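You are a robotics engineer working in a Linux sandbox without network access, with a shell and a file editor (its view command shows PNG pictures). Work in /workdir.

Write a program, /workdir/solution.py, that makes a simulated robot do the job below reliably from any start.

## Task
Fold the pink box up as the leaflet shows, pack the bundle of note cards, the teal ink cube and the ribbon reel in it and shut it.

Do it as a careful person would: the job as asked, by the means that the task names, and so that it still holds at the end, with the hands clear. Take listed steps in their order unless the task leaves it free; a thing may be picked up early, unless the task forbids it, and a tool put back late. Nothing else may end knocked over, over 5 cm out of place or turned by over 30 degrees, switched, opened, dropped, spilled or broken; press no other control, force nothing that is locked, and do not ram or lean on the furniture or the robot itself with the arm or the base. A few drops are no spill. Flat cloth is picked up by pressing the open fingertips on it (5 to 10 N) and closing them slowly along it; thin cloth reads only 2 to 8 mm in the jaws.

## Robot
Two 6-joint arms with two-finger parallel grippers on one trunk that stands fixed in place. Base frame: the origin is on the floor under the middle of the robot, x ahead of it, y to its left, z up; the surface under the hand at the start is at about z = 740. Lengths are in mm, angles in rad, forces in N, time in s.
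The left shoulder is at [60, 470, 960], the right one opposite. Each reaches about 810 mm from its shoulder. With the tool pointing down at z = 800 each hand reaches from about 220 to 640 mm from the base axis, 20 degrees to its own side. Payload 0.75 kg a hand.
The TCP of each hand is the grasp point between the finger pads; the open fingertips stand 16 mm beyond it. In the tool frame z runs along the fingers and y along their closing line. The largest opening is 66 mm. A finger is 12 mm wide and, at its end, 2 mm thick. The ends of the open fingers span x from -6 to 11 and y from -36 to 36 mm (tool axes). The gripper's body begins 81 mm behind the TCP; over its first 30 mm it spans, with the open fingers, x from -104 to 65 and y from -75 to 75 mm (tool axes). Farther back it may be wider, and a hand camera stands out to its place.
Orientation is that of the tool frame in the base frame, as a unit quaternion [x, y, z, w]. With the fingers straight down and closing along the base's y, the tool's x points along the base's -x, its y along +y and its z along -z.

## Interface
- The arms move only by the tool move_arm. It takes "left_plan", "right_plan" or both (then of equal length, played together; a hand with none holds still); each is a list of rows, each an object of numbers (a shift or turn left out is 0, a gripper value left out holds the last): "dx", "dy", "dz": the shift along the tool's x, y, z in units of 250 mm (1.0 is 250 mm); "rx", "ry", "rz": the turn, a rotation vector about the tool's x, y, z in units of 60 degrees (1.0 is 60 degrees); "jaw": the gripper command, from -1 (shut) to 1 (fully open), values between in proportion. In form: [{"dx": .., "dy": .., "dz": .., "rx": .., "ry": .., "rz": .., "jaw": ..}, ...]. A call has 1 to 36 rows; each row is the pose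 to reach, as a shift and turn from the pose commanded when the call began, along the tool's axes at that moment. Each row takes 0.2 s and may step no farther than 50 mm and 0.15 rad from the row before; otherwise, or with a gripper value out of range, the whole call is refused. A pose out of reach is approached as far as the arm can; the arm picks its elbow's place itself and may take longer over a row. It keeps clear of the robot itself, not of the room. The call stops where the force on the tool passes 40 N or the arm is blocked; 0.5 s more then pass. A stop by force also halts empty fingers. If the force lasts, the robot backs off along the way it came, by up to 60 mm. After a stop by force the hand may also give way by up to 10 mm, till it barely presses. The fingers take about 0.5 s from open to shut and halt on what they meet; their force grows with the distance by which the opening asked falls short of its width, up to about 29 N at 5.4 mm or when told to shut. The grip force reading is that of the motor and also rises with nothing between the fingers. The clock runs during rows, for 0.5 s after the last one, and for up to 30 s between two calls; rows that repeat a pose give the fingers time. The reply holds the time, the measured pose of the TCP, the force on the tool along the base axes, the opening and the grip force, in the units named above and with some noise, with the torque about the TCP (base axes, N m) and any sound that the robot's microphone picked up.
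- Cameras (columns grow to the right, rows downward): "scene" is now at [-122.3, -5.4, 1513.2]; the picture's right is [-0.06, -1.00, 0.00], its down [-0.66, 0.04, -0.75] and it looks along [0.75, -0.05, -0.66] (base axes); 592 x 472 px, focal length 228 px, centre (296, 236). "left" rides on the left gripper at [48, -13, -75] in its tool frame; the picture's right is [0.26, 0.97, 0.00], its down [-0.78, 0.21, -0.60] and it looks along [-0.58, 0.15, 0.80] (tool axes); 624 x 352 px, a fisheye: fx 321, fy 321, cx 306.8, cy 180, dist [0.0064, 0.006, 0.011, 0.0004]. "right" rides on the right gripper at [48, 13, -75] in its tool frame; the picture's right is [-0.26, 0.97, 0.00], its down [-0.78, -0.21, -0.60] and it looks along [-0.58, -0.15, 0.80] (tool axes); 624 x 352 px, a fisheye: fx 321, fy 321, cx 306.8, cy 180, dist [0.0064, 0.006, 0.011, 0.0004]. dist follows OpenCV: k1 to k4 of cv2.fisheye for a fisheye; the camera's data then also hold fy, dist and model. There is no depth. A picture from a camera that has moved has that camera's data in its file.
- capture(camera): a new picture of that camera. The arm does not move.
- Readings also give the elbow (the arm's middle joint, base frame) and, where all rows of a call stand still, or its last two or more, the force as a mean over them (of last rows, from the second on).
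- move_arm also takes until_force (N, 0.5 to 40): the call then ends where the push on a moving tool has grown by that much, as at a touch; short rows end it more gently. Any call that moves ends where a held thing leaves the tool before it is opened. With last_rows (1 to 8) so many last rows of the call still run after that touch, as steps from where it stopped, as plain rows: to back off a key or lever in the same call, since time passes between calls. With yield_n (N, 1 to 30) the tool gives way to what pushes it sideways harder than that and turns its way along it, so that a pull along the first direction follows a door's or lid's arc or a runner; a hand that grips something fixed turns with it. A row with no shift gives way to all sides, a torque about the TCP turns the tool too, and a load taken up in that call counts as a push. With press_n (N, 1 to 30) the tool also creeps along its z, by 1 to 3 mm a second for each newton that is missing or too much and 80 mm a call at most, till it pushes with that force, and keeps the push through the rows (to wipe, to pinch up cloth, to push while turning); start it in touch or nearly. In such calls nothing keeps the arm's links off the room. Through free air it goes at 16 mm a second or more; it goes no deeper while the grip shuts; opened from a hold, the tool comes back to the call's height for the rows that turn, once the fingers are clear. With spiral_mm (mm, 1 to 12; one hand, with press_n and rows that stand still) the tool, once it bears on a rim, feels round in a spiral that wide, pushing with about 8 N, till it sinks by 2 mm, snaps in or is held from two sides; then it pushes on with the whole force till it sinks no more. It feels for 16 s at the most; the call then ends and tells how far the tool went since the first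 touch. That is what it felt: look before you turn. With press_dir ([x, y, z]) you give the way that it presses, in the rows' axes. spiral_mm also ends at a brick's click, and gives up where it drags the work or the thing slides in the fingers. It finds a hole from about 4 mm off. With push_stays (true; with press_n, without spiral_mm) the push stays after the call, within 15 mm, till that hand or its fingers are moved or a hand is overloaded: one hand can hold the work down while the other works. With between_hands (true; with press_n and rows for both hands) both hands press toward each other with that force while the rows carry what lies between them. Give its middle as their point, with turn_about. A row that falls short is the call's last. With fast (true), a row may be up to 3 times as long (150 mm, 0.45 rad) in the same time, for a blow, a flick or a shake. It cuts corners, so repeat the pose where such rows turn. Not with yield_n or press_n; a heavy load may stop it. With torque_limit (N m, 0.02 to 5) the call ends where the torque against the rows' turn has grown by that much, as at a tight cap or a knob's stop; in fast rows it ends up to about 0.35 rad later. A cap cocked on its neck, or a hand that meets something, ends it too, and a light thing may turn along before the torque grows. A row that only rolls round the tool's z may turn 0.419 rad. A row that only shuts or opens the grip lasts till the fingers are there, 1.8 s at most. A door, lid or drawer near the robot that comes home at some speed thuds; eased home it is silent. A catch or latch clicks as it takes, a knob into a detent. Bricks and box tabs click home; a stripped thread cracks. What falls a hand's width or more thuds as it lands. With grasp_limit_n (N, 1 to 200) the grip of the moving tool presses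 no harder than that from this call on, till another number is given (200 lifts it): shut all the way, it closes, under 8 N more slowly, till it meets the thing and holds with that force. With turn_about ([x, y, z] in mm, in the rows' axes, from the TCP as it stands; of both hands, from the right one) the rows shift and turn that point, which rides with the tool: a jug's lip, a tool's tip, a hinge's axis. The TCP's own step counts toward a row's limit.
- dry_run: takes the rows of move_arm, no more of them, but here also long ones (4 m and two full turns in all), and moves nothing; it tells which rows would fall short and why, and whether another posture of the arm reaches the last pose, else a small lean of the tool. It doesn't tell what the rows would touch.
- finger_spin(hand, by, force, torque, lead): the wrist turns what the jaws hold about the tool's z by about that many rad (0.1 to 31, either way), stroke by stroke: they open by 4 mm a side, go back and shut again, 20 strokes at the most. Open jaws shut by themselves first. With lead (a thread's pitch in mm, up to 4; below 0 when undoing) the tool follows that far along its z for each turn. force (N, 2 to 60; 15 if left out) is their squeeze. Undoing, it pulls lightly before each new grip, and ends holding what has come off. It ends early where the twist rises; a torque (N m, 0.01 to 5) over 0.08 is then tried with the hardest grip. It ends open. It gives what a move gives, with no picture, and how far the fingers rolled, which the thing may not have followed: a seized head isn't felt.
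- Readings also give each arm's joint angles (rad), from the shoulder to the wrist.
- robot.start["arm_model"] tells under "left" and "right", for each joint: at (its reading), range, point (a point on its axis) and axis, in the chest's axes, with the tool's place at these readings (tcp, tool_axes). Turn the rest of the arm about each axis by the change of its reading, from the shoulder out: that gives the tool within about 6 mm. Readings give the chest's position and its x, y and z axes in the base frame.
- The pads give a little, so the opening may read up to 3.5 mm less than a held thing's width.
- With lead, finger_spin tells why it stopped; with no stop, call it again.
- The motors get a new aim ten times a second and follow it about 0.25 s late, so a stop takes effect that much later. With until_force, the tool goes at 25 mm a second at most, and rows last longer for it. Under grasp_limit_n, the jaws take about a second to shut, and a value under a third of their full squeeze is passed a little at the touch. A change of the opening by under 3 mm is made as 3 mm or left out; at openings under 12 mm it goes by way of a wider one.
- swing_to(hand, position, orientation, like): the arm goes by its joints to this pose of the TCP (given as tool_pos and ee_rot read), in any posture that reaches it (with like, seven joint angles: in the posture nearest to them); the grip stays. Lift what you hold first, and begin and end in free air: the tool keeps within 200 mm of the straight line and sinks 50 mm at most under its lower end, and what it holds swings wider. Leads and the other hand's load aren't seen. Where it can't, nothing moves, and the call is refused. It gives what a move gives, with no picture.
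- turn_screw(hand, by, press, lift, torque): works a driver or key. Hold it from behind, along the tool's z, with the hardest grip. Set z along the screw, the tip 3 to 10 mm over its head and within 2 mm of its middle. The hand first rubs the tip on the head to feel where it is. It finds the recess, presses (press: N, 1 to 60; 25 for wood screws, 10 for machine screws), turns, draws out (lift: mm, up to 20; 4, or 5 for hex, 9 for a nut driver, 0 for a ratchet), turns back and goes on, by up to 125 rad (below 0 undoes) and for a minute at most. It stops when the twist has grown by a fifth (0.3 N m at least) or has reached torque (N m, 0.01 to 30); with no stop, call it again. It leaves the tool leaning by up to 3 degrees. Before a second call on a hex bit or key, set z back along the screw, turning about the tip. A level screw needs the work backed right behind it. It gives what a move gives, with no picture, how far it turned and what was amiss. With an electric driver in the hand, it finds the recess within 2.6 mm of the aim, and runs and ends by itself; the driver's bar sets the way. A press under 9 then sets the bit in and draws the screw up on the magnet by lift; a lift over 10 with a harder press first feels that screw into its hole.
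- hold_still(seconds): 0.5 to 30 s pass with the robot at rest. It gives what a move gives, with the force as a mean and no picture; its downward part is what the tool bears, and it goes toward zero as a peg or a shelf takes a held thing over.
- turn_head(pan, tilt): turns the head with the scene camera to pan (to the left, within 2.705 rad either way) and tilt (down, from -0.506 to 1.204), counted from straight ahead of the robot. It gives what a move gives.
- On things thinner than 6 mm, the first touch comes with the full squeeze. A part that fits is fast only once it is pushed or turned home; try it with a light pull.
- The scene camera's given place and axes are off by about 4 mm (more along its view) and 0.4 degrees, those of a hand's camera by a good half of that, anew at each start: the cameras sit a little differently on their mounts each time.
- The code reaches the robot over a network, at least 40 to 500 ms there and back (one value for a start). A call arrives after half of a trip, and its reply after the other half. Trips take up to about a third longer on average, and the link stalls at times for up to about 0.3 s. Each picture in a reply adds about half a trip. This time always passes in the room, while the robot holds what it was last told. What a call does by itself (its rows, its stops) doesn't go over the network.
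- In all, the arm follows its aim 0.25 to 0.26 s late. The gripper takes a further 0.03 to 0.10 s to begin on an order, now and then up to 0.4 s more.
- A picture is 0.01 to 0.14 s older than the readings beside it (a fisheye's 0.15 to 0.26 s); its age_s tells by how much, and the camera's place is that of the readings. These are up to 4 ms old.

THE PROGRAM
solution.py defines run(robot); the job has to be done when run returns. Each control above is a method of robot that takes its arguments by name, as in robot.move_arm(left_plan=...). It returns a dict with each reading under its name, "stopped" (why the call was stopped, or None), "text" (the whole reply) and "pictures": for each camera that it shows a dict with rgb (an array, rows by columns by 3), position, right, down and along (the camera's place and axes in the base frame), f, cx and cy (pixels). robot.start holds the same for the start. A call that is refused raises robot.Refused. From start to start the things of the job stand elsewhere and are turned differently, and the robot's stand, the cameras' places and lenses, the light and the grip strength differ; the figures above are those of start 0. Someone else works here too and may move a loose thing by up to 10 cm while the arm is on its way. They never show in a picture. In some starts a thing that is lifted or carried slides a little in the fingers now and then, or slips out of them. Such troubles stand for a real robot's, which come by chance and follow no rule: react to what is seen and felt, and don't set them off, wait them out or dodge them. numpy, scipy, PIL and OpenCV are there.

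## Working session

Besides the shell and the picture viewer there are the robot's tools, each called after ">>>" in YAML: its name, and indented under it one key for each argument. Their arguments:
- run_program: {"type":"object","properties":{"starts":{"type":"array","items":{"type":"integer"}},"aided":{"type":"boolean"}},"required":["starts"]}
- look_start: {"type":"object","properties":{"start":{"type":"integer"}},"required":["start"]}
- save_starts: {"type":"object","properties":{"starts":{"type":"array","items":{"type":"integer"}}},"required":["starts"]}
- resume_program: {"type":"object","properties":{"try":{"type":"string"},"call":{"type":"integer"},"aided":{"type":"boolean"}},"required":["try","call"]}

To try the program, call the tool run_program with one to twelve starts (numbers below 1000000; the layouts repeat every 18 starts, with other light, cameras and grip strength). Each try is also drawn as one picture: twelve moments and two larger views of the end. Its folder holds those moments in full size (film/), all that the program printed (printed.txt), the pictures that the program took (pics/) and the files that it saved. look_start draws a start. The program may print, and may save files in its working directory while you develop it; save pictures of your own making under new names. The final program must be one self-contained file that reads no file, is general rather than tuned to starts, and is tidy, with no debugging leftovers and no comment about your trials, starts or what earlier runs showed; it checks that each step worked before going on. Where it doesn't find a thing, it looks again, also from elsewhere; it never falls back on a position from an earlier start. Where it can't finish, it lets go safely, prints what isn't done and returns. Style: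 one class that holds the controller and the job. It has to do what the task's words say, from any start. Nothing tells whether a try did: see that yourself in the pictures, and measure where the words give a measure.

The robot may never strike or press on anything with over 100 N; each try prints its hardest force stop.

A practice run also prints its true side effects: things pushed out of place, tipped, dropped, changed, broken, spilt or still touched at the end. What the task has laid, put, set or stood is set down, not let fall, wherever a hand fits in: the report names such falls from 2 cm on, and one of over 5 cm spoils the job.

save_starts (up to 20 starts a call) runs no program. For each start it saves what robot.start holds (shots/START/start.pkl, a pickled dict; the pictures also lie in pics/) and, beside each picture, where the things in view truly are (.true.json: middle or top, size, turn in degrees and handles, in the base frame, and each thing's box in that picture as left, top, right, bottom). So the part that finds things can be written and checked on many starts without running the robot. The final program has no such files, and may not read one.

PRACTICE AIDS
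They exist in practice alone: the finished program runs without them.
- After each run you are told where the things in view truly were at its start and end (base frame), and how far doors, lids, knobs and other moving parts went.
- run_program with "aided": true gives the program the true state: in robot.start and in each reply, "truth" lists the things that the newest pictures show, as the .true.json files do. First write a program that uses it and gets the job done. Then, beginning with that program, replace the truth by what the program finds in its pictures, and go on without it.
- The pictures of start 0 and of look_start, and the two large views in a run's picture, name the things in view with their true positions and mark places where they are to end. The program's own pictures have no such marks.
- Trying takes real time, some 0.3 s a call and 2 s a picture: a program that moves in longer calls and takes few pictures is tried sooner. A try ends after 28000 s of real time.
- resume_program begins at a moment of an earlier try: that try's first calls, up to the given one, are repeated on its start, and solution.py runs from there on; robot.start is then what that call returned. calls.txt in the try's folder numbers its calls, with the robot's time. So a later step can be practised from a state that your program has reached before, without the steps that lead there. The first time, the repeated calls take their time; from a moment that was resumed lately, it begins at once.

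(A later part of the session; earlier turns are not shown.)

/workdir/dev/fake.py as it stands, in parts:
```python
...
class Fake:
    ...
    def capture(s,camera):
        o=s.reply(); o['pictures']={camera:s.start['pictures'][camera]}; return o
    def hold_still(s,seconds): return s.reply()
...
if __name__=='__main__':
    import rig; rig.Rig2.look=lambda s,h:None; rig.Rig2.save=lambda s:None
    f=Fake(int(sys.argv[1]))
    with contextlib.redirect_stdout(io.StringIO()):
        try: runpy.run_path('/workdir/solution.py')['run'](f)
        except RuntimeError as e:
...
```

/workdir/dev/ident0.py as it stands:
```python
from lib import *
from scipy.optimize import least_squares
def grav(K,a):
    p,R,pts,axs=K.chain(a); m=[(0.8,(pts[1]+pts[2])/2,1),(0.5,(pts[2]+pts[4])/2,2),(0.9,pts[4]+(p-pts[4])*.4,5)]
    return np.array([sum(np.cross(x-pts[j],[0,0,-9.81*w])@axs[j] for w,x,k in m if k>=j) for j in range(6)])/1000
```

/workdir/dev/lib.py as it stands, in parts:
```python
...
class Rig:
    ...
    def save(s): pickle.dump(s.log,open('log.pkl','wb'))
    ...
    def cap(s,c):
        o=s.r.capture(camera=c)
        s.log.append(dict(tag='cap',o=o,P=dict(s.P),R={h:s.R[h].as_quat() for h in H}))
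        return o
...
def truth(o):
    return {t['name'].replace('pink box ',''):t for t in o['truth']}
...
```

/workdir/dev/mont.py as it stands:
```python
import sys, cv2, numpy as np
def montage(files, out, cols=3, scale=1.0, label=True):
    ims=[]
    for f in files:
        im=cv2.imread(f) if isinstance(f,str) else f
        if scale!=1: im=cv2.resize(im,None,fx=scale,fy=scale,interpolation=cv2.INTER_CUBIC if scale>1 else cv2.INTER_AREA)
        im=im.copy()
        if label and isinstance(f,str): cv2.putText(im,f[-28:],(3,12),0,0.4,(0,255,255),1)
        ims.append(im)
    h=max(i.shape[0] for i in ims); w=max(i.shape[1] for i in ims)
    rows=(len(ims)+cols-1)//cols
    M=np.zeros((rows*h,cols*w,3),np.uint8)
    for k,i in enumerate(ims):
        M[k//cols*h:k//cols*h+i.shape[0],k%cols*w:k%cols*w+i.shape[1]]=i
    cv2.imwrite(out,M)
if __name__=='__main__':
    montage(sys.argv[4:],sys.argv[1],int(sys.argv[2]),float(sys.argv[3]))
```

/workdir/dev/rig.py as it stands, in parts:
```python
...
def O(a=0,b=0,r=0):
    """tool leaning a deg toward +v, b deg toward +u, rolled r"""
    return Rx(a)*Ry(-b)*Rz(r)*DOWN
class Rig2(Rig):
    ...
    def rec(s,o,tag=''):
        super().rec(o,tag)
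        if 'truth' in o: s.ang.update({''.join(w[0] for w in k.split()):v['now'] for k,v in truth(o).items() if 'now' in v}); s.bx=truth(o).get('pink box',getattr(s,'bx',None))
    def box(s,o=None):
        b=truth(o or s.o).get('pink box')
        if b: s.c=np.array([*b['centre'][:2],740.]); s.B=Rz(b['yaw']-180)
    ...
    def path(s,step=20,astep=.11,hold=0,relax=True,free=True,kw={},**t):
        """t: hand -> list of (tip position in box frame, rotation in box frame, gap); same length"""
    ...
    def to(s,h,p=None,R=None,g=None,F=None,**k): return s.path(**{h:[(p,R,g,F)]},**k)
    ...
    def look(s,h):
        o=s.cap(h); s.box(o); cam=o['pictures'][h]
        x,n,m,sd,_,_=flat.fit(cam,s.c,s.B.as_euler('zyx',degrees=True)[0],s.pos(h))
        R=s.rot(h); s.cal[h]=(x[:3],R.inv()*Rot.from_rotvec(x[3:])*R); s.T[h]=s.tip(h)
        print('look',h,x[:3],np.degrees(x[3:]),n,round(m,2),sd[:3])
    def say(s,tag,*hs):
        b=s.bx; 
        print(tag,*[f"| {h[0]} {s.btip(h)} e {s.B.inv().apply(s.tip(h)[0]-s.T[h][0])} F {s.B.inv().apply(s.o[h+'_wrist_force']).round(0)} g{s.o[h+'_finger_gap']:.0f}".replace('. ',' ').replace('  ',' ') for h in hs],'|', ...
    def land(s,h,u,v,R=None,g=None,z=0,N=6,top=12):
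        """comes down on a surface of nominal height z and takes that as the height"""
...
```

```bash
cd /workdir; cat > solution.py <<'E'
import sys; sys.path.insert(0,'/workdir/dev')
from rig import *
def run(robot):
    g=Rig2(robot)
    try: job(g)
    finally: g.save()
Z=(0,0,0)
def setoff(g,h,off):
    p,R=g.T[h]; old=g.off[h]+[0,g.side[h]*g.gap[h]/2,0]; g.off[h]=np.array(off,float); g.side[h]=0; g.T[h]=(p+R.apply(g.off[h]-old),R)
def job(g):
    l,r=H; V=-45
    g.path(left=[((0,100,120),O(-35,0,-90),0)],right=[((60,V-50,130),O(0,0,90),66)])
    g.look(r); g.look(l)
    print(g.land(l,0,50,O(-45,0,-90),z=3))
    g.to(l,F=(0,0,-20),relax=False); g.say('hold',l)
    out=-1 if O(0,0,90).apply([0,1,0])[0]<0 else 1
    setoff(g,r,(3,out*33,16))
    for lim in (4,6,8):
        g.box()
        g.to(r,(153,V,30),O(0,-10,90),66,F=Z)
        print(g.land(r,153,V,N=4))
        setoff(g,r,(3,out*25,16))
        g.path(right=[(None,None,0,(-lim,0,-3))],left=[(None,None,None,(lim,0,-20))],hold=5,relax=False,kw=dict(grasp_limit_n=lim)); g.say('push',r); print(g.o['right_gripper_force'])
        for a in range(8,57,8):
            t=np.radians(a); L=53.5; Hh=2*lim; Q=min(5,.3*a); P=(Hh-Q*np.sin(t))/np.cos(t)
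            g.to(r,(91.5+L*np.cos(t),V,L*np.sin(t)),O(0,-10+a*.5,90),F=(-Hh,0,(Q*np.cos(t)-P*np.sin(t))*.7),step=4,relax=False); g.say(a,r)
            if g.o['right_finger_gap']<20: break
        g.cap(r)
        g.path(right=[(None,None,66,Z)],left=[(None,None,None,(0,0,-20))],hold=3,kw=dict(grasp_limit_n=200)); g.say('off',r)
        setoff(g,r,(3,out*33,16))
        g.to(r,(160,V,60),O(0,0,90)); g.say('off',r)
        if g.ang['ls']>8: break
    if g.ang['ls']<8: return
    g.box()
    for top,wait in ((70,0),(90,0),(90,8),(110,0),(130,0),(150,0)):
        a0=g.ang['ls']; pts=[]
        for a in np.r_[np.arange(a0,top,10),top]:
            t=np.radians(a); L=53.5
            if a<90: pts.append(((91.5+L*np.cos(t)+1.5,V,max(4,L*np.sin(t)-15)),O(0,0,90),None,(-5,0,0)))
            else: pts.append(((91.5+40*np.cos(t)+1.5,V,40*np.sin(t)+2),O(0,0,90),None,(-6*np.sin(t),0,6*np.cos(t))))
        p0=np.array(pts[0][0])+[10,0,0]
        g.path(right=[((p0[0],V,65),O(0,0,90),66,Z),(p0,)]+pts,step=8,relax=False); g.say(f'at {top}',r)
        if wait: g.rec(g.r.hold_still(seconds=wait))
        g.path(right=[(p[0],None,None,Z) for p in pts[::-1]]+[(p0+[5,0,0],)],step=10); g.say('  back',r)
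        g.to(r,(p0[0]+5,V,65)); g.say('  up',r); g.box()
    g.r.capture(camera='scene')
E
python3 dev/fake.py 4
```

```text
fake done 6 calls 13 s[5, 20] right unreachable [144.4 -52.1  44.3] 12 [0.61, 1.22, 0.32, 0.08, 1.7, -0.97]
```

```bash
cd /workdir; python3 dev/fake.py 1; python3 dev/fake.py 0
```

```text
fake done 29 calls 48 s
fake done 29 calls 48 s[5, 21] right unreachable [153.  -45.  -20.4] 3 [0.63, 1.22, 0.78, 0.08, 1.29, -1.15]
[5, 21] right unreachable [153.  -45.  -17.7] 2 [0.65, 1.22, 0.77, 0.11, 1.28, -0.94]
```

```bash
cd /workdir; python3 - <<'E'
s=open('dev/fake.py').read()
s=s.replace("rig.Rig2.save=lambda s:None","rig.Rig2.save=lambda s:None\n    def land(s,h,u,v,R=None,g=None,z=0,N=6,top=12):\n        s.to(h,(u,v,z+top),R,g,F=(0,0,0)); s.to(h,(u,v,z),F=(0,0,-N)); return 0\n    rig.Rig2.land=land")
open('dev/fake.py','w').write(s)
E
python3 dev/fake.py 1; python3 dev/fake.py 0
```

```text
fake done 28 calls 44 s
fake done 28 calls 44 s
```

>>> run_program:
  starts: [1]
  aided: true

```text
start 1: the program ran to its end; ended at 120 s after 54 calls; force stops 0; side effects: order box is still touched; picture: runs/033_start1/film.png
truly, at the start (base frame, mm): pink box middle [363.0, -120.0, 741.0], turned -170.0 degrees; bundle of note cards middle [412.0, 209.0, 757.0], turned 92.0 degrees; pink box inside top [364.0, -122.0, 743.0], turned -170.0 degrees; teal ink cube middle [504.0, 212.0, 757.0], turned 92.0 degrees; ribbon reel middle [580.0, 215.0, 757.0], turned 92.0 degrees; pink box front wall middle [344.0, -14.0, 741.0], turned to -0.0 degrees (shut 90.0, open 0.0); pink box right side middle [247.0, -141.0, 741.0], turned to 0.0 degrees (shut 90.0, open 0.0); pink box wall top middle [339.0, 16.0, 741.0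], turned to -0.0 degrees (shut 90.0, open 0.0); pink box back wall middle [383.0, -227.0, 741.0], turned to -0.0 degrees (shut 90.0, open 0.0); pink box right front ear middle [228.0, -36.0, 741.0], turned to -0.0 degrees (shut 90.0, open 0.0); pink box left side middle [480.0, -99.0, 741.0], turned to 0.0 degrees (shut 90.0, open 0.0); pink box inner wall middle [334.0, 45.0, 741.0], turned to -0.0 degrees (shut 90.0, open 0.0); pink box right back ear middle [266.0, -247.0, 741.0], turned to 0.0 degrees (shut 90.0, open 0.0); pink box left front ear middle [460.0, 7.0, 741.0], turned to -0.0 degrees (shut 90.0, open 0.0); pink box left back ear middle [499.0, -205.0, 741.0], turned to 0.0 degrees (shut 90.0, open 0.0); pink box lid middle [401.0, -328.0, 741.0], turned to 0.0 degrees (shut 90.0, open 0.0)
truly, at the end (base frame, mm): pink box middle [350.0, -124.0, 741.0], turned -178.0 degrees; bundle of note cards middle [412.0, 209.0, 757.0], turned 92.0 degrees; pink box inside top [350.0, -125.0, 743.0], turned -178.0 degrees; teal ink cube middle [504.0, 212.0, 757.0], turned 92.0 degrees; ribbon reel middle [580.0, 215.0, 757.0], turned 92.0 degrees; pink box front wall middle [347.0, -15.0, 742.0], turned to 0.2 degrees (shut 90.0, open 0.0); pink box left side middle [451.0, -121.0, 766.0], turned to 68.5 degrees (shut 90.0, open 0.0); pink box wall top middle [346.0, 14.0, 742.0], turned to -0.0 degrees (shut 90.0, open 0.0); pink box left back ear middle [455.0, -228.0, 766.0], turned to 0.0 degrees (shut 90.0, open 0.0); pink box left front ear middle [448.0, -13.0, 766.0], turned to 0.0 degrees (shut 90.0, open 0.0); pink box inner wall middle [345.0, 44.0, 742.0], turned to -0.0 degrees (shut 90.0, open 0.0); pink box right front ear middle [229.0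, -20.0, 742.0], turned to 0.0 degrees (shut 90.0, open 0.0); pink box right side middle [232.0, -127.0, 742.0], turned to 0.1 degrees (shut 90.0, open 0.0); pink box back wall middle [353.0, -232.0, 741.0], turned to 0.0 degrees (shut 90.0, open 0.0); pink box left lid wing middle [464.0, -335.0, 742.0], turned to 0.0 degrees (shut 90.0, open 0.0); pink box right back ear middle [235.0, -235.0, 742.0], turned to 0.1 degrees (shut 90.0, open 0.0)
truly, parts that move: pink box front wall turns from 90 (shut) to 0 (open) degrees: -0 at the start, -0 to 0.2 on the way, 0.2 at the end; pink box right side turns from 90 (shut) to 0 (open) degrees: 0 at the start, 0 to 0.1 on the way, 0.1 at the end; pink box wall top turns from 90 (shut) to 0 (open) degrees: -0 at the start, -0 to -0 on the way, -0 at the end; pink box back wall turns from 90 (shut) to 0 (open) degrees: -0 at the start, -0 to -0 on the way, 0 at the end; pink box right front ear turns from 90 (shut) to 0 (open) degrees: -0 at the start, -0 to -0 on the way, 0 at the end; pink box left side turns from 90 (shut) to 0 (open) degrees: 0 at the start, 0 to 127.6 on the way, 68.5 at the end; pink box inner wall turns from 90 (shut) to 0 (open) degrees: -0 at the start, -0 to -0 on the way, -0 at the end; pink box right back ear turns from 90 (shut) to 0 (open) degrees: 0 at the start, 0 to 0.1 on the way, 0.1 at the end
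4] e [-0.7 0.5 1.4] F [-8 -4 -4.] g66 | 362 -121 741 9  
0.15895009199641663
push | r [143.8 -43  0 ] e [-1.9 2.5 -1.4] F [23 9 -1.] g42 | 361 -122 741 8  
3.9
8 | r [142.3 -45.4  6.6] e [-2.2 -0.4 -0.9] F [31 10 -7.] g40 | 360 -122 741 7  ls=7
16 | r [140.4 -46.4 13.3] e [-2.5 -1.4 -1.5] F [30 7 -7.] g40 | 360 -122 741 7  ls=14
24 | r [138.2 -47  19.2] e [-2.2 -2 -2.5] F [29 6 -7.] g40 | 359 -122 741 7  ls=20
32 | r [134.4 -47  27.3] e [-2.4 -2 -1 ] F [27 7 -3.] g40 | 359 -122 741 6  ls=30
40 | r [129.6 -47  34.5] e [-2.9 -2  0.1] F [26 6 -1.] g40 | 359 -122 741 6  ls=38
48 | r [111.6 -36.8 34.5] e [-15.7  8.2 -5.3] F [ 3 3 -1.] g27 | 359 -122 741 6  ls=16
56 | r [101.9 -41.4 23.7] e [-19.5  3.6 -20.7] F [ 9 7 -8.] g8 | 359 -122 741 6  ls=16
off | r [123.3 -42.8 48.4] e [1.8 2.2 4 ] F [ 1 1 -2.] g66 | 359 -122 741 6  ls=16
off | r [160.9 -45.5 60.5] e [ 0.9 -0.5 0.5] F [ 2 1 -2.] g66 | 359 -122 741 6  ls=16
at 70 | r [110.2 -44.2 35.8] e [-1.1 0.8 0.5] F [19 10 -5.] g66 | 358 -122 741 6  ls=64
  back | r [156.1 -43.7  4.6] e [-3.2 1.3 0.6] F [-13 -7  0.] g66 | 358 -122 741 6  ls=27
  up | r [162.4 -45.3 66.3] e [ 3.1 -0.3 1.3] F [9 4 0.] g66 | 358 -122 741 6  ls=27
at 90 | r [ 87.1 -44.6 36.5] e [-5.9 0.4 -5.5] F [18 11 -8.] g66 | 356 -122 741 5  ls=89
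  back | r [155.1 -46.5  8 ] e [-0.6 -1.5 -1.2] F [-9 -7 -1.] g66 | 356 -122 741 5  ls=44
  up | r [155.8 -44.5 64 ] e [ 0  0.5 -1 ] F [14 9 -1.] g66 | 356 -122 741 5  ls=44
at 90 | r [ 87.8 -43.9 38.5] e [-5.2 1.1 -3.5] F [19 10 -8.] g66 | 355 -123 741 4  ls=90
  back | r [146.4 -45.3 22.9] e [-0.2 -0.3 0.8] F [-5 -3 -2.] g66 | 355 -122 741 4  ls=52
  up | r [146.5 -44.4 65.5] e [-0  0.6 0.5] F [12 8 -0.] g66 | 355 -122 741 4  ls=52
at 110 | r [ 75.6 -44.6 37.7] e [-3.8 0.4 -1.9] F [19 10 -6.] g66 | 354 -123 741 3  ls=108
  back | r [140.2 -44.5 27.5] e [-0.6 0.5 0.2] F [ 5 3 -0.] g66 | 354 -123 741 3  ls=57
  up | r [142.2 -44.2 65.5] e [1.5 0.8 0.5] F [7 5 0.] g66 | 354 -123 741 3  ls=57
at 130 | r [ 70.2 -46.5 35.9] e [ 2.9 -1.5 3.2] F [18 9 -0.] g66 | 352 -123 741 2  ls=115
  back | r [136.6 -45.9 28.3] e [-0.5 -0.9 -1.6] F [-4 -4 -3.] g66 | 351 -123 741 2  ls=62
  up | r [138 -44.2 67.5] e [0.8 0.8 2.5] F [ 4 3 -2.] g66 | 351 -123 741 2  ls=62
at 150 | r [ 67.5 -49.8 29.8] e [ 9.2 -4.8 7.8] F [11 -2 13.] g66 | 350 -124 741 2  ls=128
  back | r [132.3 -45.9 32.6] e [-0.9 -0.9 0.3] F [-3 -2 -1.] g66 | 350 -124 741 2  ls=68
  up | r [134.7 -44.5 67 ] e [1.5 0.5 2 ] F [9 7 0.] g66 | 350 -124 741 2  ls=68
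```

```bash
cd /workdir; python3 - <<'E'
s=open('solution.py').read()
i=s.index("    for top,wait in")
s=s[:i].replace("range(8,57,8)","range(8,41,8)")+'''    setoff(g,r,(3,0,16))
    for top,wait in ((90,0),(90,3),(90,10),(90,30),(90,30),(130,0),(130,10),(130,30),(175,0),(175,10),(175,30)):
        a0=g.ang['ls']; pts=[]
        for a in np.r_[np.arange(a0,top,10),top]:
            t=np.radians(a); L=53.5
            if a<90: pts.append(((91.5+L*np.cos(t)+7,V,max(4,L*np.sin(t)-12)),O(0,0,90),None,(-5,0,0)))
            else: pts.append(((91.5+40*np.cos(t)+3*np.sin(t),V,40*np.sin(t)+2-2*np.cos(t)),O(0,-min(20,a-90),90),None,(-7*np.sin(t),0,7*np.cos(t))))
        p0=np.array(pts[0][0])+[10,0,0]
        g.path(right=[((p0[0],V,65),O(0,0,90),0,Z),(p0,)]+pts,step=8,relax=False); a1=g.ang['ls']
        if wait: g.rec(g.r.hold_still(seconds=wait))
        a2=g.ang['ls']
        g.path(right=[(p[0],p[1],None,Z) for p in pts[::-1]]+[(p0+[5,0,0],)],step=10); a3=g.ang['ls']
        g.to(r,(p0[0]+5,V,65)); g.box(); print(top,wait,a1,a2,a3,g.ang['ls'])
    g.rec(g.r.hold_still(seconds=30)); g.say('later')
    g.r.capture(camera='scene')
'''
open('solution.py','w').write(s)
E
python3 dev/fake.py 1
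```

```text
fake done 28 calls 44 s
```

>>> run_program:
  starts: [1]
  aided: true

```text
start 1: the program ran to its end; ended at 341 s after 72 calls; force stops 0; side effects: order box is still touched; picture: runs/034_start1/film.png
truly, at the start (base frame, mm): pink box middle [363.0, -120.0, 741.0], turned -170.0 degrees; bundle of note cards middle [412.0, 209.0, 757.0], turned 92.0 degrees; pink box inside top [364.0, -122.0, 743.0], turned -170.0 degrees; teal ink cube middle [504.0, 212.0, 757.0], turned 92.0 degrees; ribbon reel middle [580.0, 215.0, 757.0], turned 92.0 degrees; pink box front wall middle [344.0, -14.0, 741.0], turned to -0.0 degrees (shut 90.0, open 0.0); pink box right side middle [247.0, -141.0, 741.0], turned to 0.0 degrees (shut 90.0, open 0.0); pink box wall top middle [339.0, 16.0, 741.0], turned to -0.0 degrees (shut 90.0, open 0.0); pink box back wall middle [383.0, -227.0, 741.0], turned to -0.0 degrees (shut 90.0, open 0.0); pink box right front ear middle [228.0, -36.0, 741.0], turned to -0.0 degrees (shut 90.0, open 0.0); pink box left side middle [480.0, -99.0, 741.0], turned to 0.0 degrees (shut 90.0, open 0.0); pink box inner wall middle [334.0, 45.0, 741.0], turned to -0.0 degrees (shut 90.0, open 0.0); pink box right back ear middle [266.0, -247.0, 741.0], turned to 0.0 degrees (shut 90.0, open 0.0); pink box left front ear middle [460.0, 7.0, 741.0], turned to -0.0 degrees (shut 90.0, open 0.0); pink box left back ear middle [499.0, -205.0, 741.0], turned to 0.0 degrees (shut 90.0, open 0.0); pink box lid middle [401.0, -328.0, 741.0], turned to 0.0 degrees (shut 90.0, open 0.0)
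truly, at the end (base frame, mm): pink box middle [357.0, -120.0, 741.0], turned -174.0 degrees; bundle of note cards middle [412.0, 209.0, 757.0], turned 92.0 degrees; pink box inside top [357.0, -122.0, 743.0], turned -174.0 degrees; ribbon reel middle [580.0, 215.0, 757.0], turned 92.0 degrees; pink box front wall middle [345.0, -13.0, 742.0], turned to 0.0 degrees (shut 90.0, open 0.0); pink box left side middle [445.0, -111.0, 768.0], turned to 96.3 degrees (shut 90.0, open 0.0); pink box left back ear middle [476.0, -207.0, 770.0], turned to -45.1 degrees (shut 90.0, open 0.0); pink box wall top middle [342.0, 17.0, 742.0], turned to -0.0 degrees (shut 90.0, open 0.0); pink box inner wall middle [339.0, 46.0, 742.0], turned to -0.0 degrees (shut 90.0, open 0.0); pink box left front ear middle [455.0, -10.0, 770.0], turned to -45.1 degrees (shut 90.0, open 0.0); pink box right front ear middle [228.0, -26.0, 742.0], turned to 0.0 degrees (shut 90.0, open 0.0); pink box right side middle [239.0, -133.0, 742.0], turned to 0.1 degrees (shut 90.0, open 0.0); pink box back wall middle [369.0, -228.0, 742.0], turned to 0.1 degrees (shut 90.0, open 0.0); pink box left lid wing middle [487.0, -322.0, 742.0], turned to 0.0 degrees (shut 90.0, open 0.0); pink box right back ear middle [251.0, -240.0, 742.0], turned to 0.1 degrees (shut 90.0, open 0.0); pink box lid middle [380.0, -330.0, 742.0], turned to -0.1 degrees (shut 90.0, open 0.0)
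truly, parts that move: pink box front wall turns from 90 (shut) to 0 (open) degrees: -0 at the start, -0 to 0.1 on the way, 0 at the end; pink box right side turns from 90 (shut) to 0 (open) degrees: 0 at the start, 0 to 0.1 on the way, 0.1 at the end; pink box wall top turns from 90 (shut) to 0 (open) degrees: -0 at the start, -0 to -0 on the way, -0 at the end; pink box back wall turns from 90 (shut) to 0 (open) degrees: -0 at the start, -0 to 0.2 on the way, 0.1 at the end; pink box right front ear turns from 90 (shut) to 0 (open) degrees: -0 at the start, -0 to 0.1 on the way, 0 at the end; pink box left side turns from 90 (shut) to 0 (open) degrees: 0 at the start, 0 to 160.9 on the way, 96.3 at the end; pink box inner wall turns from 90 (shut) to 0 (open) degrees: -0 at the start, -0 to -0 on the way, -0 at the end; pink box right back ear turns from 90 (shut) to 0 (open) degrees: 0 at the start, 0 to 0.1 on the way, 0.1 at the end
look right [-3.2 -0.2 -2.6] [-0.   0.6 -1. ] 121 0.07 [1.  0.6 0.5]
look left [1.8 5.4 0.3] [-0.7  2.1  2.3] 125 0.06 [0.9 1.1 0.3]
3.119471737503318
hold | l [-0 49.6 3 ] e [-0  0.2 -0 ] F [ 1 -2 11.] g0 | 364 -122 741 10  
-2.7219288706000953
push | r [142.2 -40.1  2.3] e [-3.2 4.8 0.9] F [-5 -3 1.] g37 | 364 -121 741 10  
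0.2
8 | r [134.8 -36.7  7.7] e [-9.7 8.3 0.2] F [12 6 -6.] g15 | 364 -121 741 10  
off | r [144 -44.3 10.2] e [-0.5 0.7 2.7] F [-13 -7 -3.] g66 | 364 -121 741 10  
off | r [159.7 -44.7 62.3] e [-0.3 0.3 2.3] F [-14 -7 -2.] g66 | 364 -121 741 10  
-0.02967485207182108
push | r [146.2 -42.1 -1 ] e [-0.3 1.7 -2.4] F [13 2 4.] g40 | 364 -121 741 10  
3.3
8 | r [143.1 -46.2  7 ] e [-1.4 -1.2 -0.4] F [33 8 -7.] g38 | 361 -121 741 8  ls=8
16 | r [141.4 -46.9 13.6] e [-1.5 -1.9 -1.2] F [32 7 -8.] g38 | 361 -122 741 8  ls=15
24 | r [138.2 -47.9 20.5] e [-2.2 -2.9 -1.2] F [29 5 -6.] g38 | 361 -122 741 8  ls=22
32 | r [134.7 -48.1 27.6] e [-2.1 -3.1 -0.7] F [27 5 -6.] g38 | 360 -122 741 8  ls=30
40 | r [130.7 -48  34 ] e [-1.8 -3 -0.4] F [25 6 -2.] g38 | 360 -122 741 8  ls=38
off | r [132.6 -42  33.3] e [ 0.1 3 -1.1] F [ 3 2 -3.] g66 | 361 -122 741 8  ls=14
off | r [160 -45.3 60.4] e [-0 -0.3 0.4] F [-12 -6 -2.] g66 | 360 -122 741 8  ls=14
90 0 87.1 87.1 42.6 42.6
90 3 95.0 95.2 52.8 52.8
90 10 97.8 97.7 56.8 56.8
90 30 95.8 94.6 56.8 56.8
90 30 97.2 94.2 56.8 56.8
130 0 131.4 131.4 66.9 66.9
130 10 129.3 128.8 75.4 75.4
130 30 131.6 127.6 77.7 77.7
175 0 146.2 146.2 82.9 82.9
175 10 149.3 160.8 95.9 95.9
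175 30 160.9 160.9 96.4 96.4
later | 357 -120 741 6  lbe=-45 lfe=-45 ls=96
```

```bash
cd /workdir; python3 - <<'E'
import sys; sys.path.insert(0,'dev')
from lib import *
L=pickle.load(open('runs/034_start1/log.pkl','rb'))
for l in L[-24:]:
    o=l['o']
    if 'truth' in o:
        T=truth(o); print(round(o['t']),[T.get(k,{}).get('now') for k in('left side','left front ear','left back ear')], o.get('right_wrist_force'), [x for x in o['text'].split('\n') if 'sound' in x or 'click' in x])
print(L[-2]['o']['text']); print(T['left side'])
E
tail -3 runs/034_start1/calls.txt; ls runs/034_start1/film
```

```text
167 [56.8, 0.1, 0.0] [4.1, 4.1, -1.1] []
172 [131.4, 0.1, 0.0] [21.3, 12.4, -3.4] []
176 [66.9, 0.1, 0.0] [11.6, 8.2, -1.9] []
178 [66.9, 0.1, 0.0] [14.6, 10.2, -0.2] []
182 [129.3, 0.1, 0.0] [20.1, 13.5, -2.6] []
193 [128.8, 0.1, 0.0] [11.1, 6.9, -3.8] []
197 [75.4, 0.1, 0.0] [-8.4, -5.7, -1.0] []
198 [75.4, 0.1, 0.0] [0.5, 0.4, -1.9] []
202 [131.6, 0.1, 0.0] [20.4, 13.8, -2.6] []
233 [127.6, 0.1, 0.0] [5.8, 3.0, -1.5] []
236 [77.7, 0.1, 0.0] [-6.9, -5.3, -3.3] []
238 [77.7, 0.1, 0.0] [2.8, 1.9, 0.1] []
243 [146.2, -24.7, -24.6] [7.6, 3.1, 24.2] []
247 [82.9, -12.5, -12.5] [-9.4, -6.3, -1.5] []
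248 [82.9, -12.5, -12.5] [7.4, 5.8, 1.1] []
253 [149.3, -35.8, -35.8] [6.8, 3.8, 22.9] []
264 [160.8, -77.8, -77.8] [2.8, 1.8, 18.6] []
268 [95.9, -43.9, -43.9] [-5.4, -3.2, -1.0] []
270 [95.9, -43.9, -43.9] [10.4, 8.4, 0.4] []
274 [160.9, -77.9, -77.8] [11.7, 8.1, 20.5] []
305 [160.9, -78.8, -78.7] [1.5, 1.1, 19.1] []
308 [96.4, -45.1, -45.1] [7.9, 6.2, -1.7] []
310 [96.4, -45.1, -45.1] [5.1, 5.1, -0.4] []
340 [96.3, -45.1, -45.1] [0.0, 0.0, 0.5] []
t: 309.8
left_tool_pos: [347.5, -65.5, 758.9]
left_ee_rot: [0.617, 0.69, -0.231, 0.298]
left_wrist_force: [-1.2, 0.4, 14.2]
left_wrist_torque: [-0.07, -0.02, 0.03]
left_finger_gap: 0.0
left_gripper_force: 21.7
left_joint angles: [0.988, 0.848, 0.0, 1.506, 1.382, 0.281, -1.74]
left_elbow: [205.9, 248.9, 1114.1]
right_tool_pos: [471.0, -150.9, 821.3]
right_ee_rot: [0.748, -0.662, -0.031, 0.032]
right_wrist_force: [5.1, 5.1, -0.4]
right_wrist_torque: [-0.09, 0.14, 0.01]
right_finger_gap: 0.0
right_gripper_force: 23.2
right_joint angles: [0.642, 0.794, 0.0, 1.145, 0.049, 1.281, -1.068]
right_elbow: [265.0, -316.9, 1127.9]
right joints allow a turn about the tool's z of: [4.014, -1.92]
chest position: [-0.1, -0.2, 960.0]
chest axes: [[1.0, 0.0, 0.0002], [0.0, 1.0, 0.0], [-0.0002, 0.0, 1.0]]
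head pan, tilt: [0.098, 1.066]
{'name': 'pink box left side', 'centre': [445.0, -111.0, 768.0], 'moves': 'turns', 'axis': [0.11, -0.99, 0.0], 'pivot': [448.0, -111.0, 741.0], 'now': 96.3, 'shut_open': [90.0, 0.0]}
70 309.8 s move_arm
71 340.4 s hold_still
72 340.5 s capture
00_0s.png
01_14s.png
02_33s.png
03_44s.png
04_63s.png
05_75s.png
06_125s.png
07_163s.png
08_193s.png
09_247s.png
10_340s.png
11_341s.png
```

View /workdir/runs/034_start1/film.png

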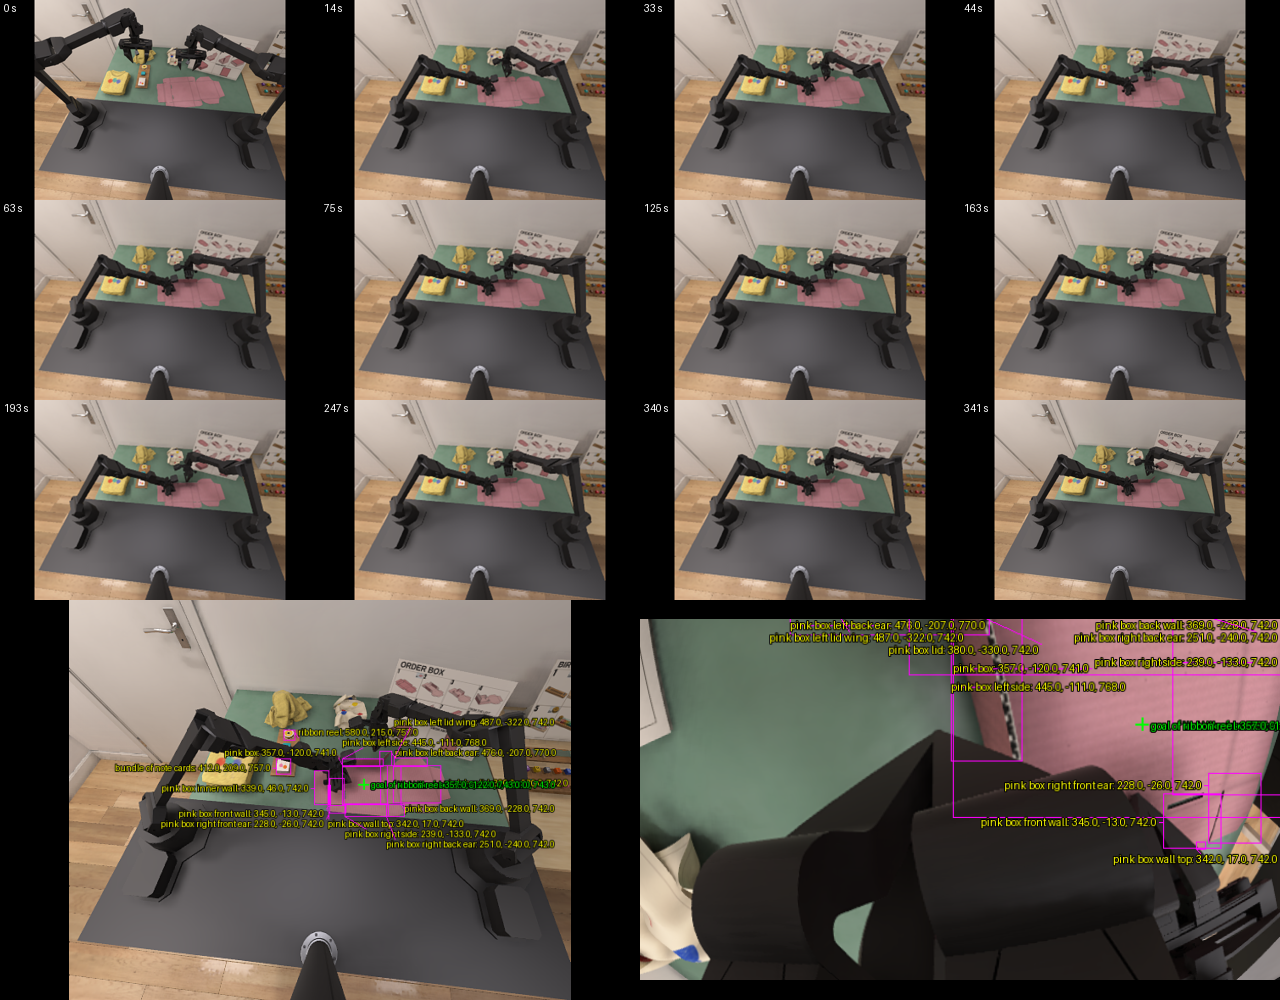

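```bash
cd /workdir; python3 - <<'E'
import sys; sys.path.insert(0,'dev')
from lib import *
L=pickle.load(open('runs/034_start1/log.pkl','rb'))
t=0
for l in L:
    o=l['o']
    if 'truth' in o and 'right_wrist_force' in o:
        T=truth(o)
        if o['t']-t>8: print(round(o['t']),round(o['t']-t),T['left side']['now'], o.get('right_wrist_force'),o['right_wrist_torque'],o['right_tool_pos'],T['pink box']['centre'], o['left_wrist_force'])
        t=o['t']
E
```

```text
86 11 97.7 [11.3, 6.9, -4.3] [-0.06, 0.03, 0.07] [453.3, -149.2, 798.2] [358.0, -121.0, 741.0] [0.6, -0.8, 12.9]
125 31 94.6 [11.7, 7.9, -2.9] [-0.32, 0.17, 0.03] [454.1, -148.5, 801.7] [358.0, -121.0, 741.0] [-0.9, 0.0, 13.0]
163 31 94.2 [3.0, 1.8, -4.2] [0.05, -0.14, -0.01] [454.3, -147.7, 802.1] [357.0, -121.0, 741.0] [-1.0, 1.7, 13.4]
193 11 128.8 [11.1, 6.9, -3.8] [-0.07, 0.16, -0.02] [433.9, -152.4, 789.3] [357.0, -121.0, 741.0] [-0.2, -0.1, 13.3]
233 31 127.6 [5.8, 3.0, -1.5] [-0.03, 0.01, 0.01] [433.8, -153.3, 791.1] [357.0, -121.0, 741.0] [-0.5, -0.6, 13.4]
264 11 160.8 [2.8, 1.8, 18.6] [-0.24, 0.25, 0.07] [421.7, -153.5, 769.6] [357.0, -121.0, 741.0] [-1.1, -0.6, 13.6]
305 31 160.9 [1.5, 1.1, 19.1] [-0.16, 0.23, 0.0] [421.8, -152.8, 769.4] [357.0, -120.0, 741.0] [-1.4, -0.3, 12.9]
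340 31 96.3 [0.0, 0.0, 0.5] [-0.02, 0.01, -0.03] [472.0, -151.0, 822.7] [357.0, -120.0, 741.0] [-1.2, -0.2, 14.2]
```

```bash
cd /workdir; cat dev/lay.py; python3 - <<'E'
import json
for n in range(18):
    T={}
    for c in ('scene','left','right'):
        for t in json.load(open(f'shots/{n}/pics/000_{c}.true.json'))['things']: T.setdefault(t['name'],t)
    print(n,[(k,[int(a) for a in t['centre'][:2]],int(t.get('yaw',0)),[int(a) for a in t.get('size',[])]) for k,t in T.items() if k=='pink box' or 'pink' not in k and k not in('teal ink cube','ribbon reel','bundle of note cards')and 'goal' not in k])
E
```

```text
from lib import *
import flat
ims=[]
for n in range(18):
    import glob; T={t['name']:t for f in glob.glob(f'../shots/{n}/pics/*.true.json') for t in json.load(open(f))['things']}
    im=np.full((280,400,3),255,np.uint8); f=lambda p:np.int32(np.c_[(550-p[:,1])/3.3,(850-p[:,0])/3.3]*16)
    for k,t in T.items():
        if k.startswith('pink box '): continue
        c=np.array(t['centre']); 
        if k=='pink box': P=Rz(t['yaw']-180).apply(np.c_[flat.outline(),np.zeros(len(flat.outline()))])+c; col=(180,100,255)
        else:
            if 'size' not in t or 'goal' in k: continue
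            s=np.array(t['size'])/2; P=Rz(t.get('yaw',0)).apply(np.array([[1,1,0],[1,-1,0],[-1,-1,0],[-1,1,0]])*s)+c; col=(0,0,0)
        cv2.polylines(im,[f(P)],True,col,1,cv2.LINE_AA,4)
    for y in(470,-470): cv2.circle(im,tuple(f(np.array([[60,y]]))[0]),int(605/3.3*16),(0,160,0),1,cv2.LINE_AA,4)
    cv2.line(im,*map(tuple,f(np.array([[234,600],[234,-800]]))),(255,0,0),1,cv2.LINE_AA,4)
    b=T['pink box']; o=[t for k,t in T.items() if 'board' in k or 'ink cube' in k][0]
    cv2.putText(im,f"{n} {b['centre'][:2]} {(b['yaw'])%360-180:.0f} {o['centre'][:2]}",(3,270),0,.42,(0,0,0),1)
    ims.append(im[20:])
import mont; mont.montage(ims,'v/a.png',4)
0 [('pink box', [361, -77], 179, [183, 163, 3]), ('folded yellow t-shirt', [431, 411], -90, [189, 229, 21]), ('order board', [520, 156], -103, [100, 260, 9])]
1 [('pink box', [363, -120], -170, [183, 163, 3])]
2 [('pink box', [440, -148], 170, [183, 163, 3]), ('order board', [414, 123], 89, [100, 260, 9])]
3 [('pink box', [428, -132], -168, [183, 163, 3]), ('folded yellow t-shirt', [431, 361], -90, [189, 229, 21]), ('order board', [514, 123], 70, [100, 260, 9])]
4 [('pink box', [409, -77], -179, [183, 163, 3]), ('folded yellow t-shirt', [431, 461], -90, [189, 229, 21]), ('order board', [425, 235], 105, [100, 260, 9])]
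5 [('pink box', [409, -114], -176, [183, 163, 3]), ('order board', [383, 158], -86, [100, 260, 9]), ('folded yellow t-shirt', [381, 411], -90, [189, 229, 21])]
6 [('pink box', [356, -197], -149, [183, 163, 3])]
7 [('pink box', [353, -170], -180, [183, 163, 3])]
8 [('pink box', [418, -72], 173, [183, 163, 3]), ('order board', [411, 220], -92, [100, 260, 9]), ('folded yellow t-shirt', [431, 461], -90, [189, 229, 21])]
9 [('pink box', [447, -171], -166, [183, 163, 3]), ('order board', [415, 170], -89, [100, 260, 9]), ('folded yellow t-shirt', [431, 361], -90, [189, 229, 21])]
10 [('pink box', [367, -301], 176, [183, 163, 3]), ('order board', [395, 78], -86, [100, 260, 9]), ('folded yellow t-shirt', [381, 311], -90, [189, 229, 21])]
11 [('pink box', [363, -128], -166, [183, 163, 3]), ('order board', [469, 181], -107, [100, 260, 9]), ('folded yellow t-shirt', [381, 411], -90, [189, 229, 21])]
12 [('pink box', [354, 5], -156, [183, 163, 3]), ('folded yellow t-shirt', [381, 511], -90, [189, 229, 21])]
13 [('pink box', [381, -105], 169, [183, 163, 3]), ('folded yellow t-shirt', [381, 411], -90, [189, 229, 21]), ('order board', [412, 187], 107, [100, 260, 9])]
14 [('pink box', [453, -196], -169, [183, 163, 3]), ('order board', [401, 141], -88, [100, 260, 9]), ('folded yellow t-shirt', [381, 361], -90, [189, 229, 21])]
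15 [('pink box', [379, -216], 151, [183, 163, 3]), ('order board', [438, 103], -95, [100, 260, 9]), ('folded yellow t-shirt', [381, 311], -90, [189, 229, 21])]
16 [('pink box', [421, -158], 178, [183, 163, 3]), ('folded yellow t-shirt', [431, 361], -90, [189, 229, 21]), ('order board', [478, 127], -91, [100, 260, 9])]
17 [('pink box', [456, -221], -167, [183, 163, 3]), ('order board', [419, 133], -107, [100, 260, 9]), ('folded yellow t-shirt', [431, 361], -90, [189, 229, 21])]
```

View /workdir/dev/v/a.png

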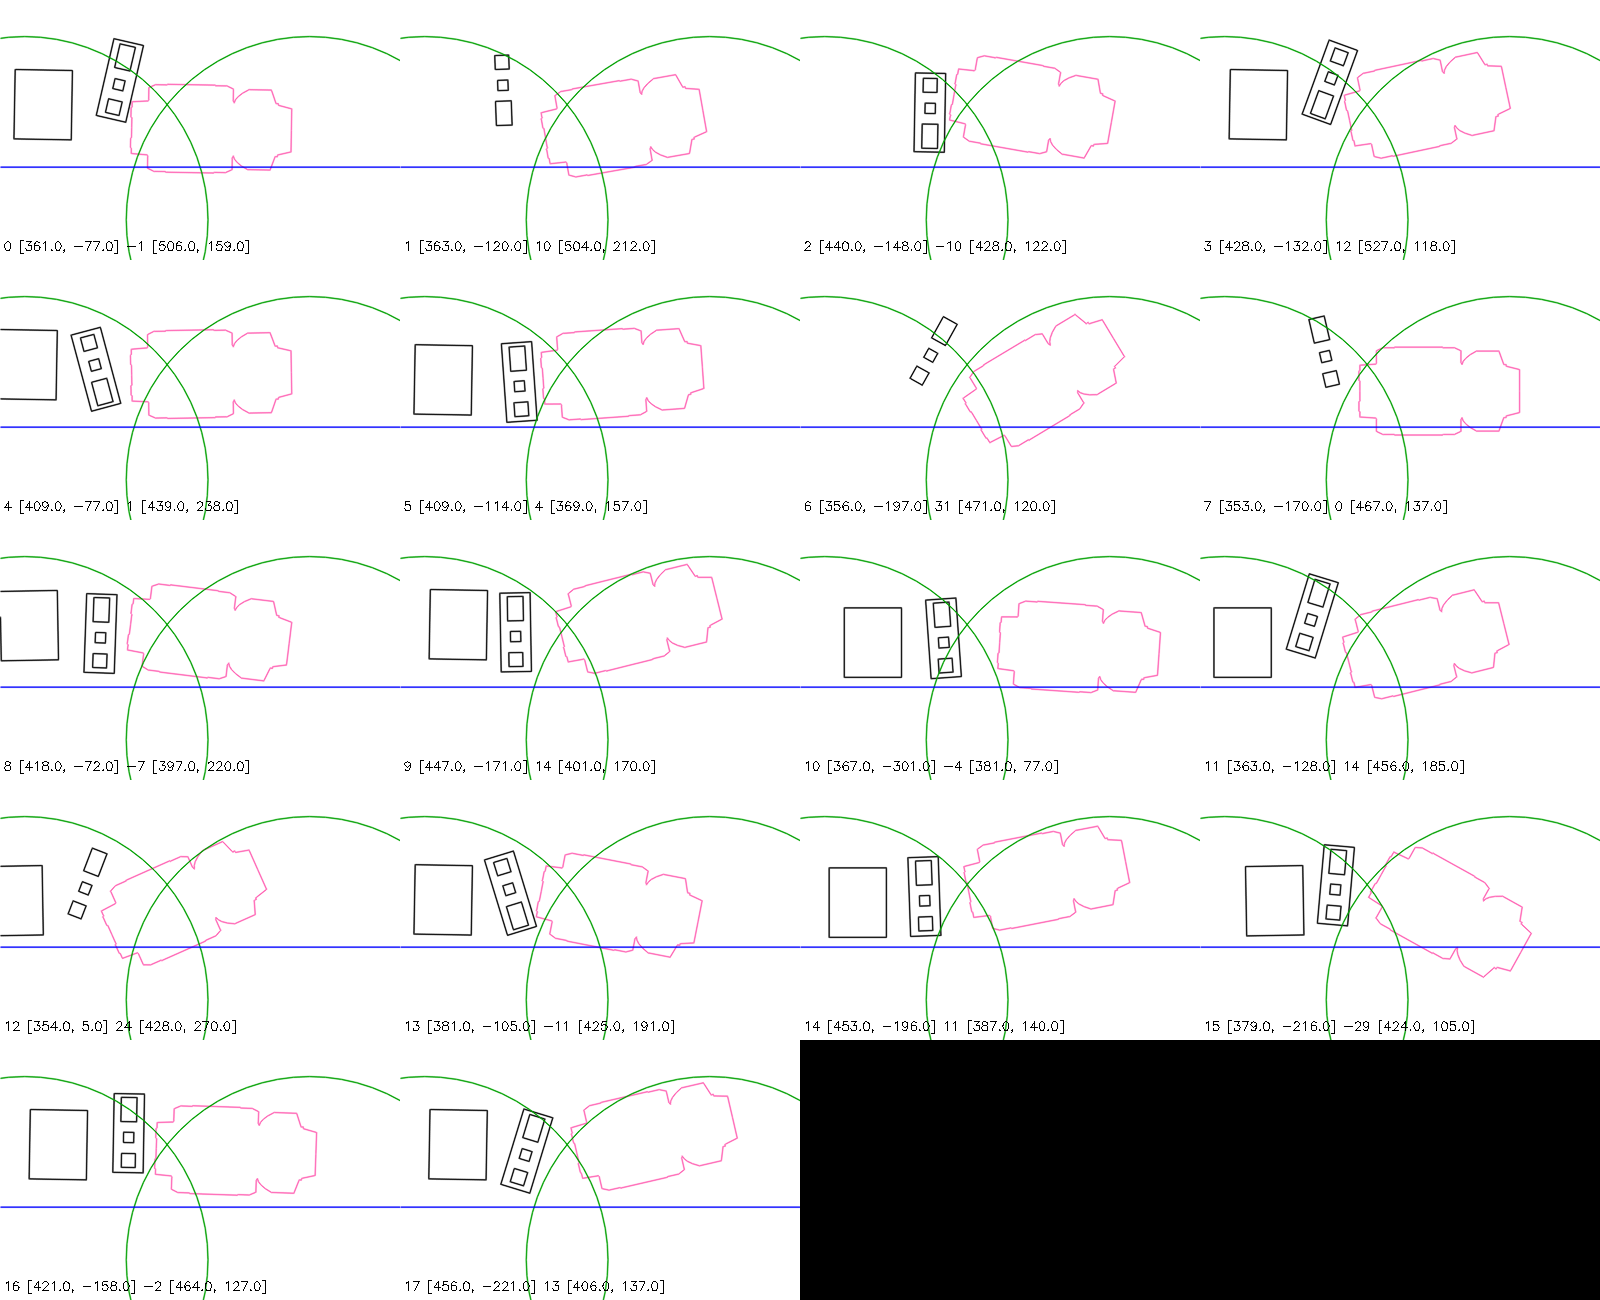

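```bash
cd /workdir; python3 dev/mont.py dev/v/m.png 3 1 $(for n in 0 2 6 10 12 15 14 17 3; do echo shots/$n/pics/000_scene.png; done)
```

```text
(no output)
```

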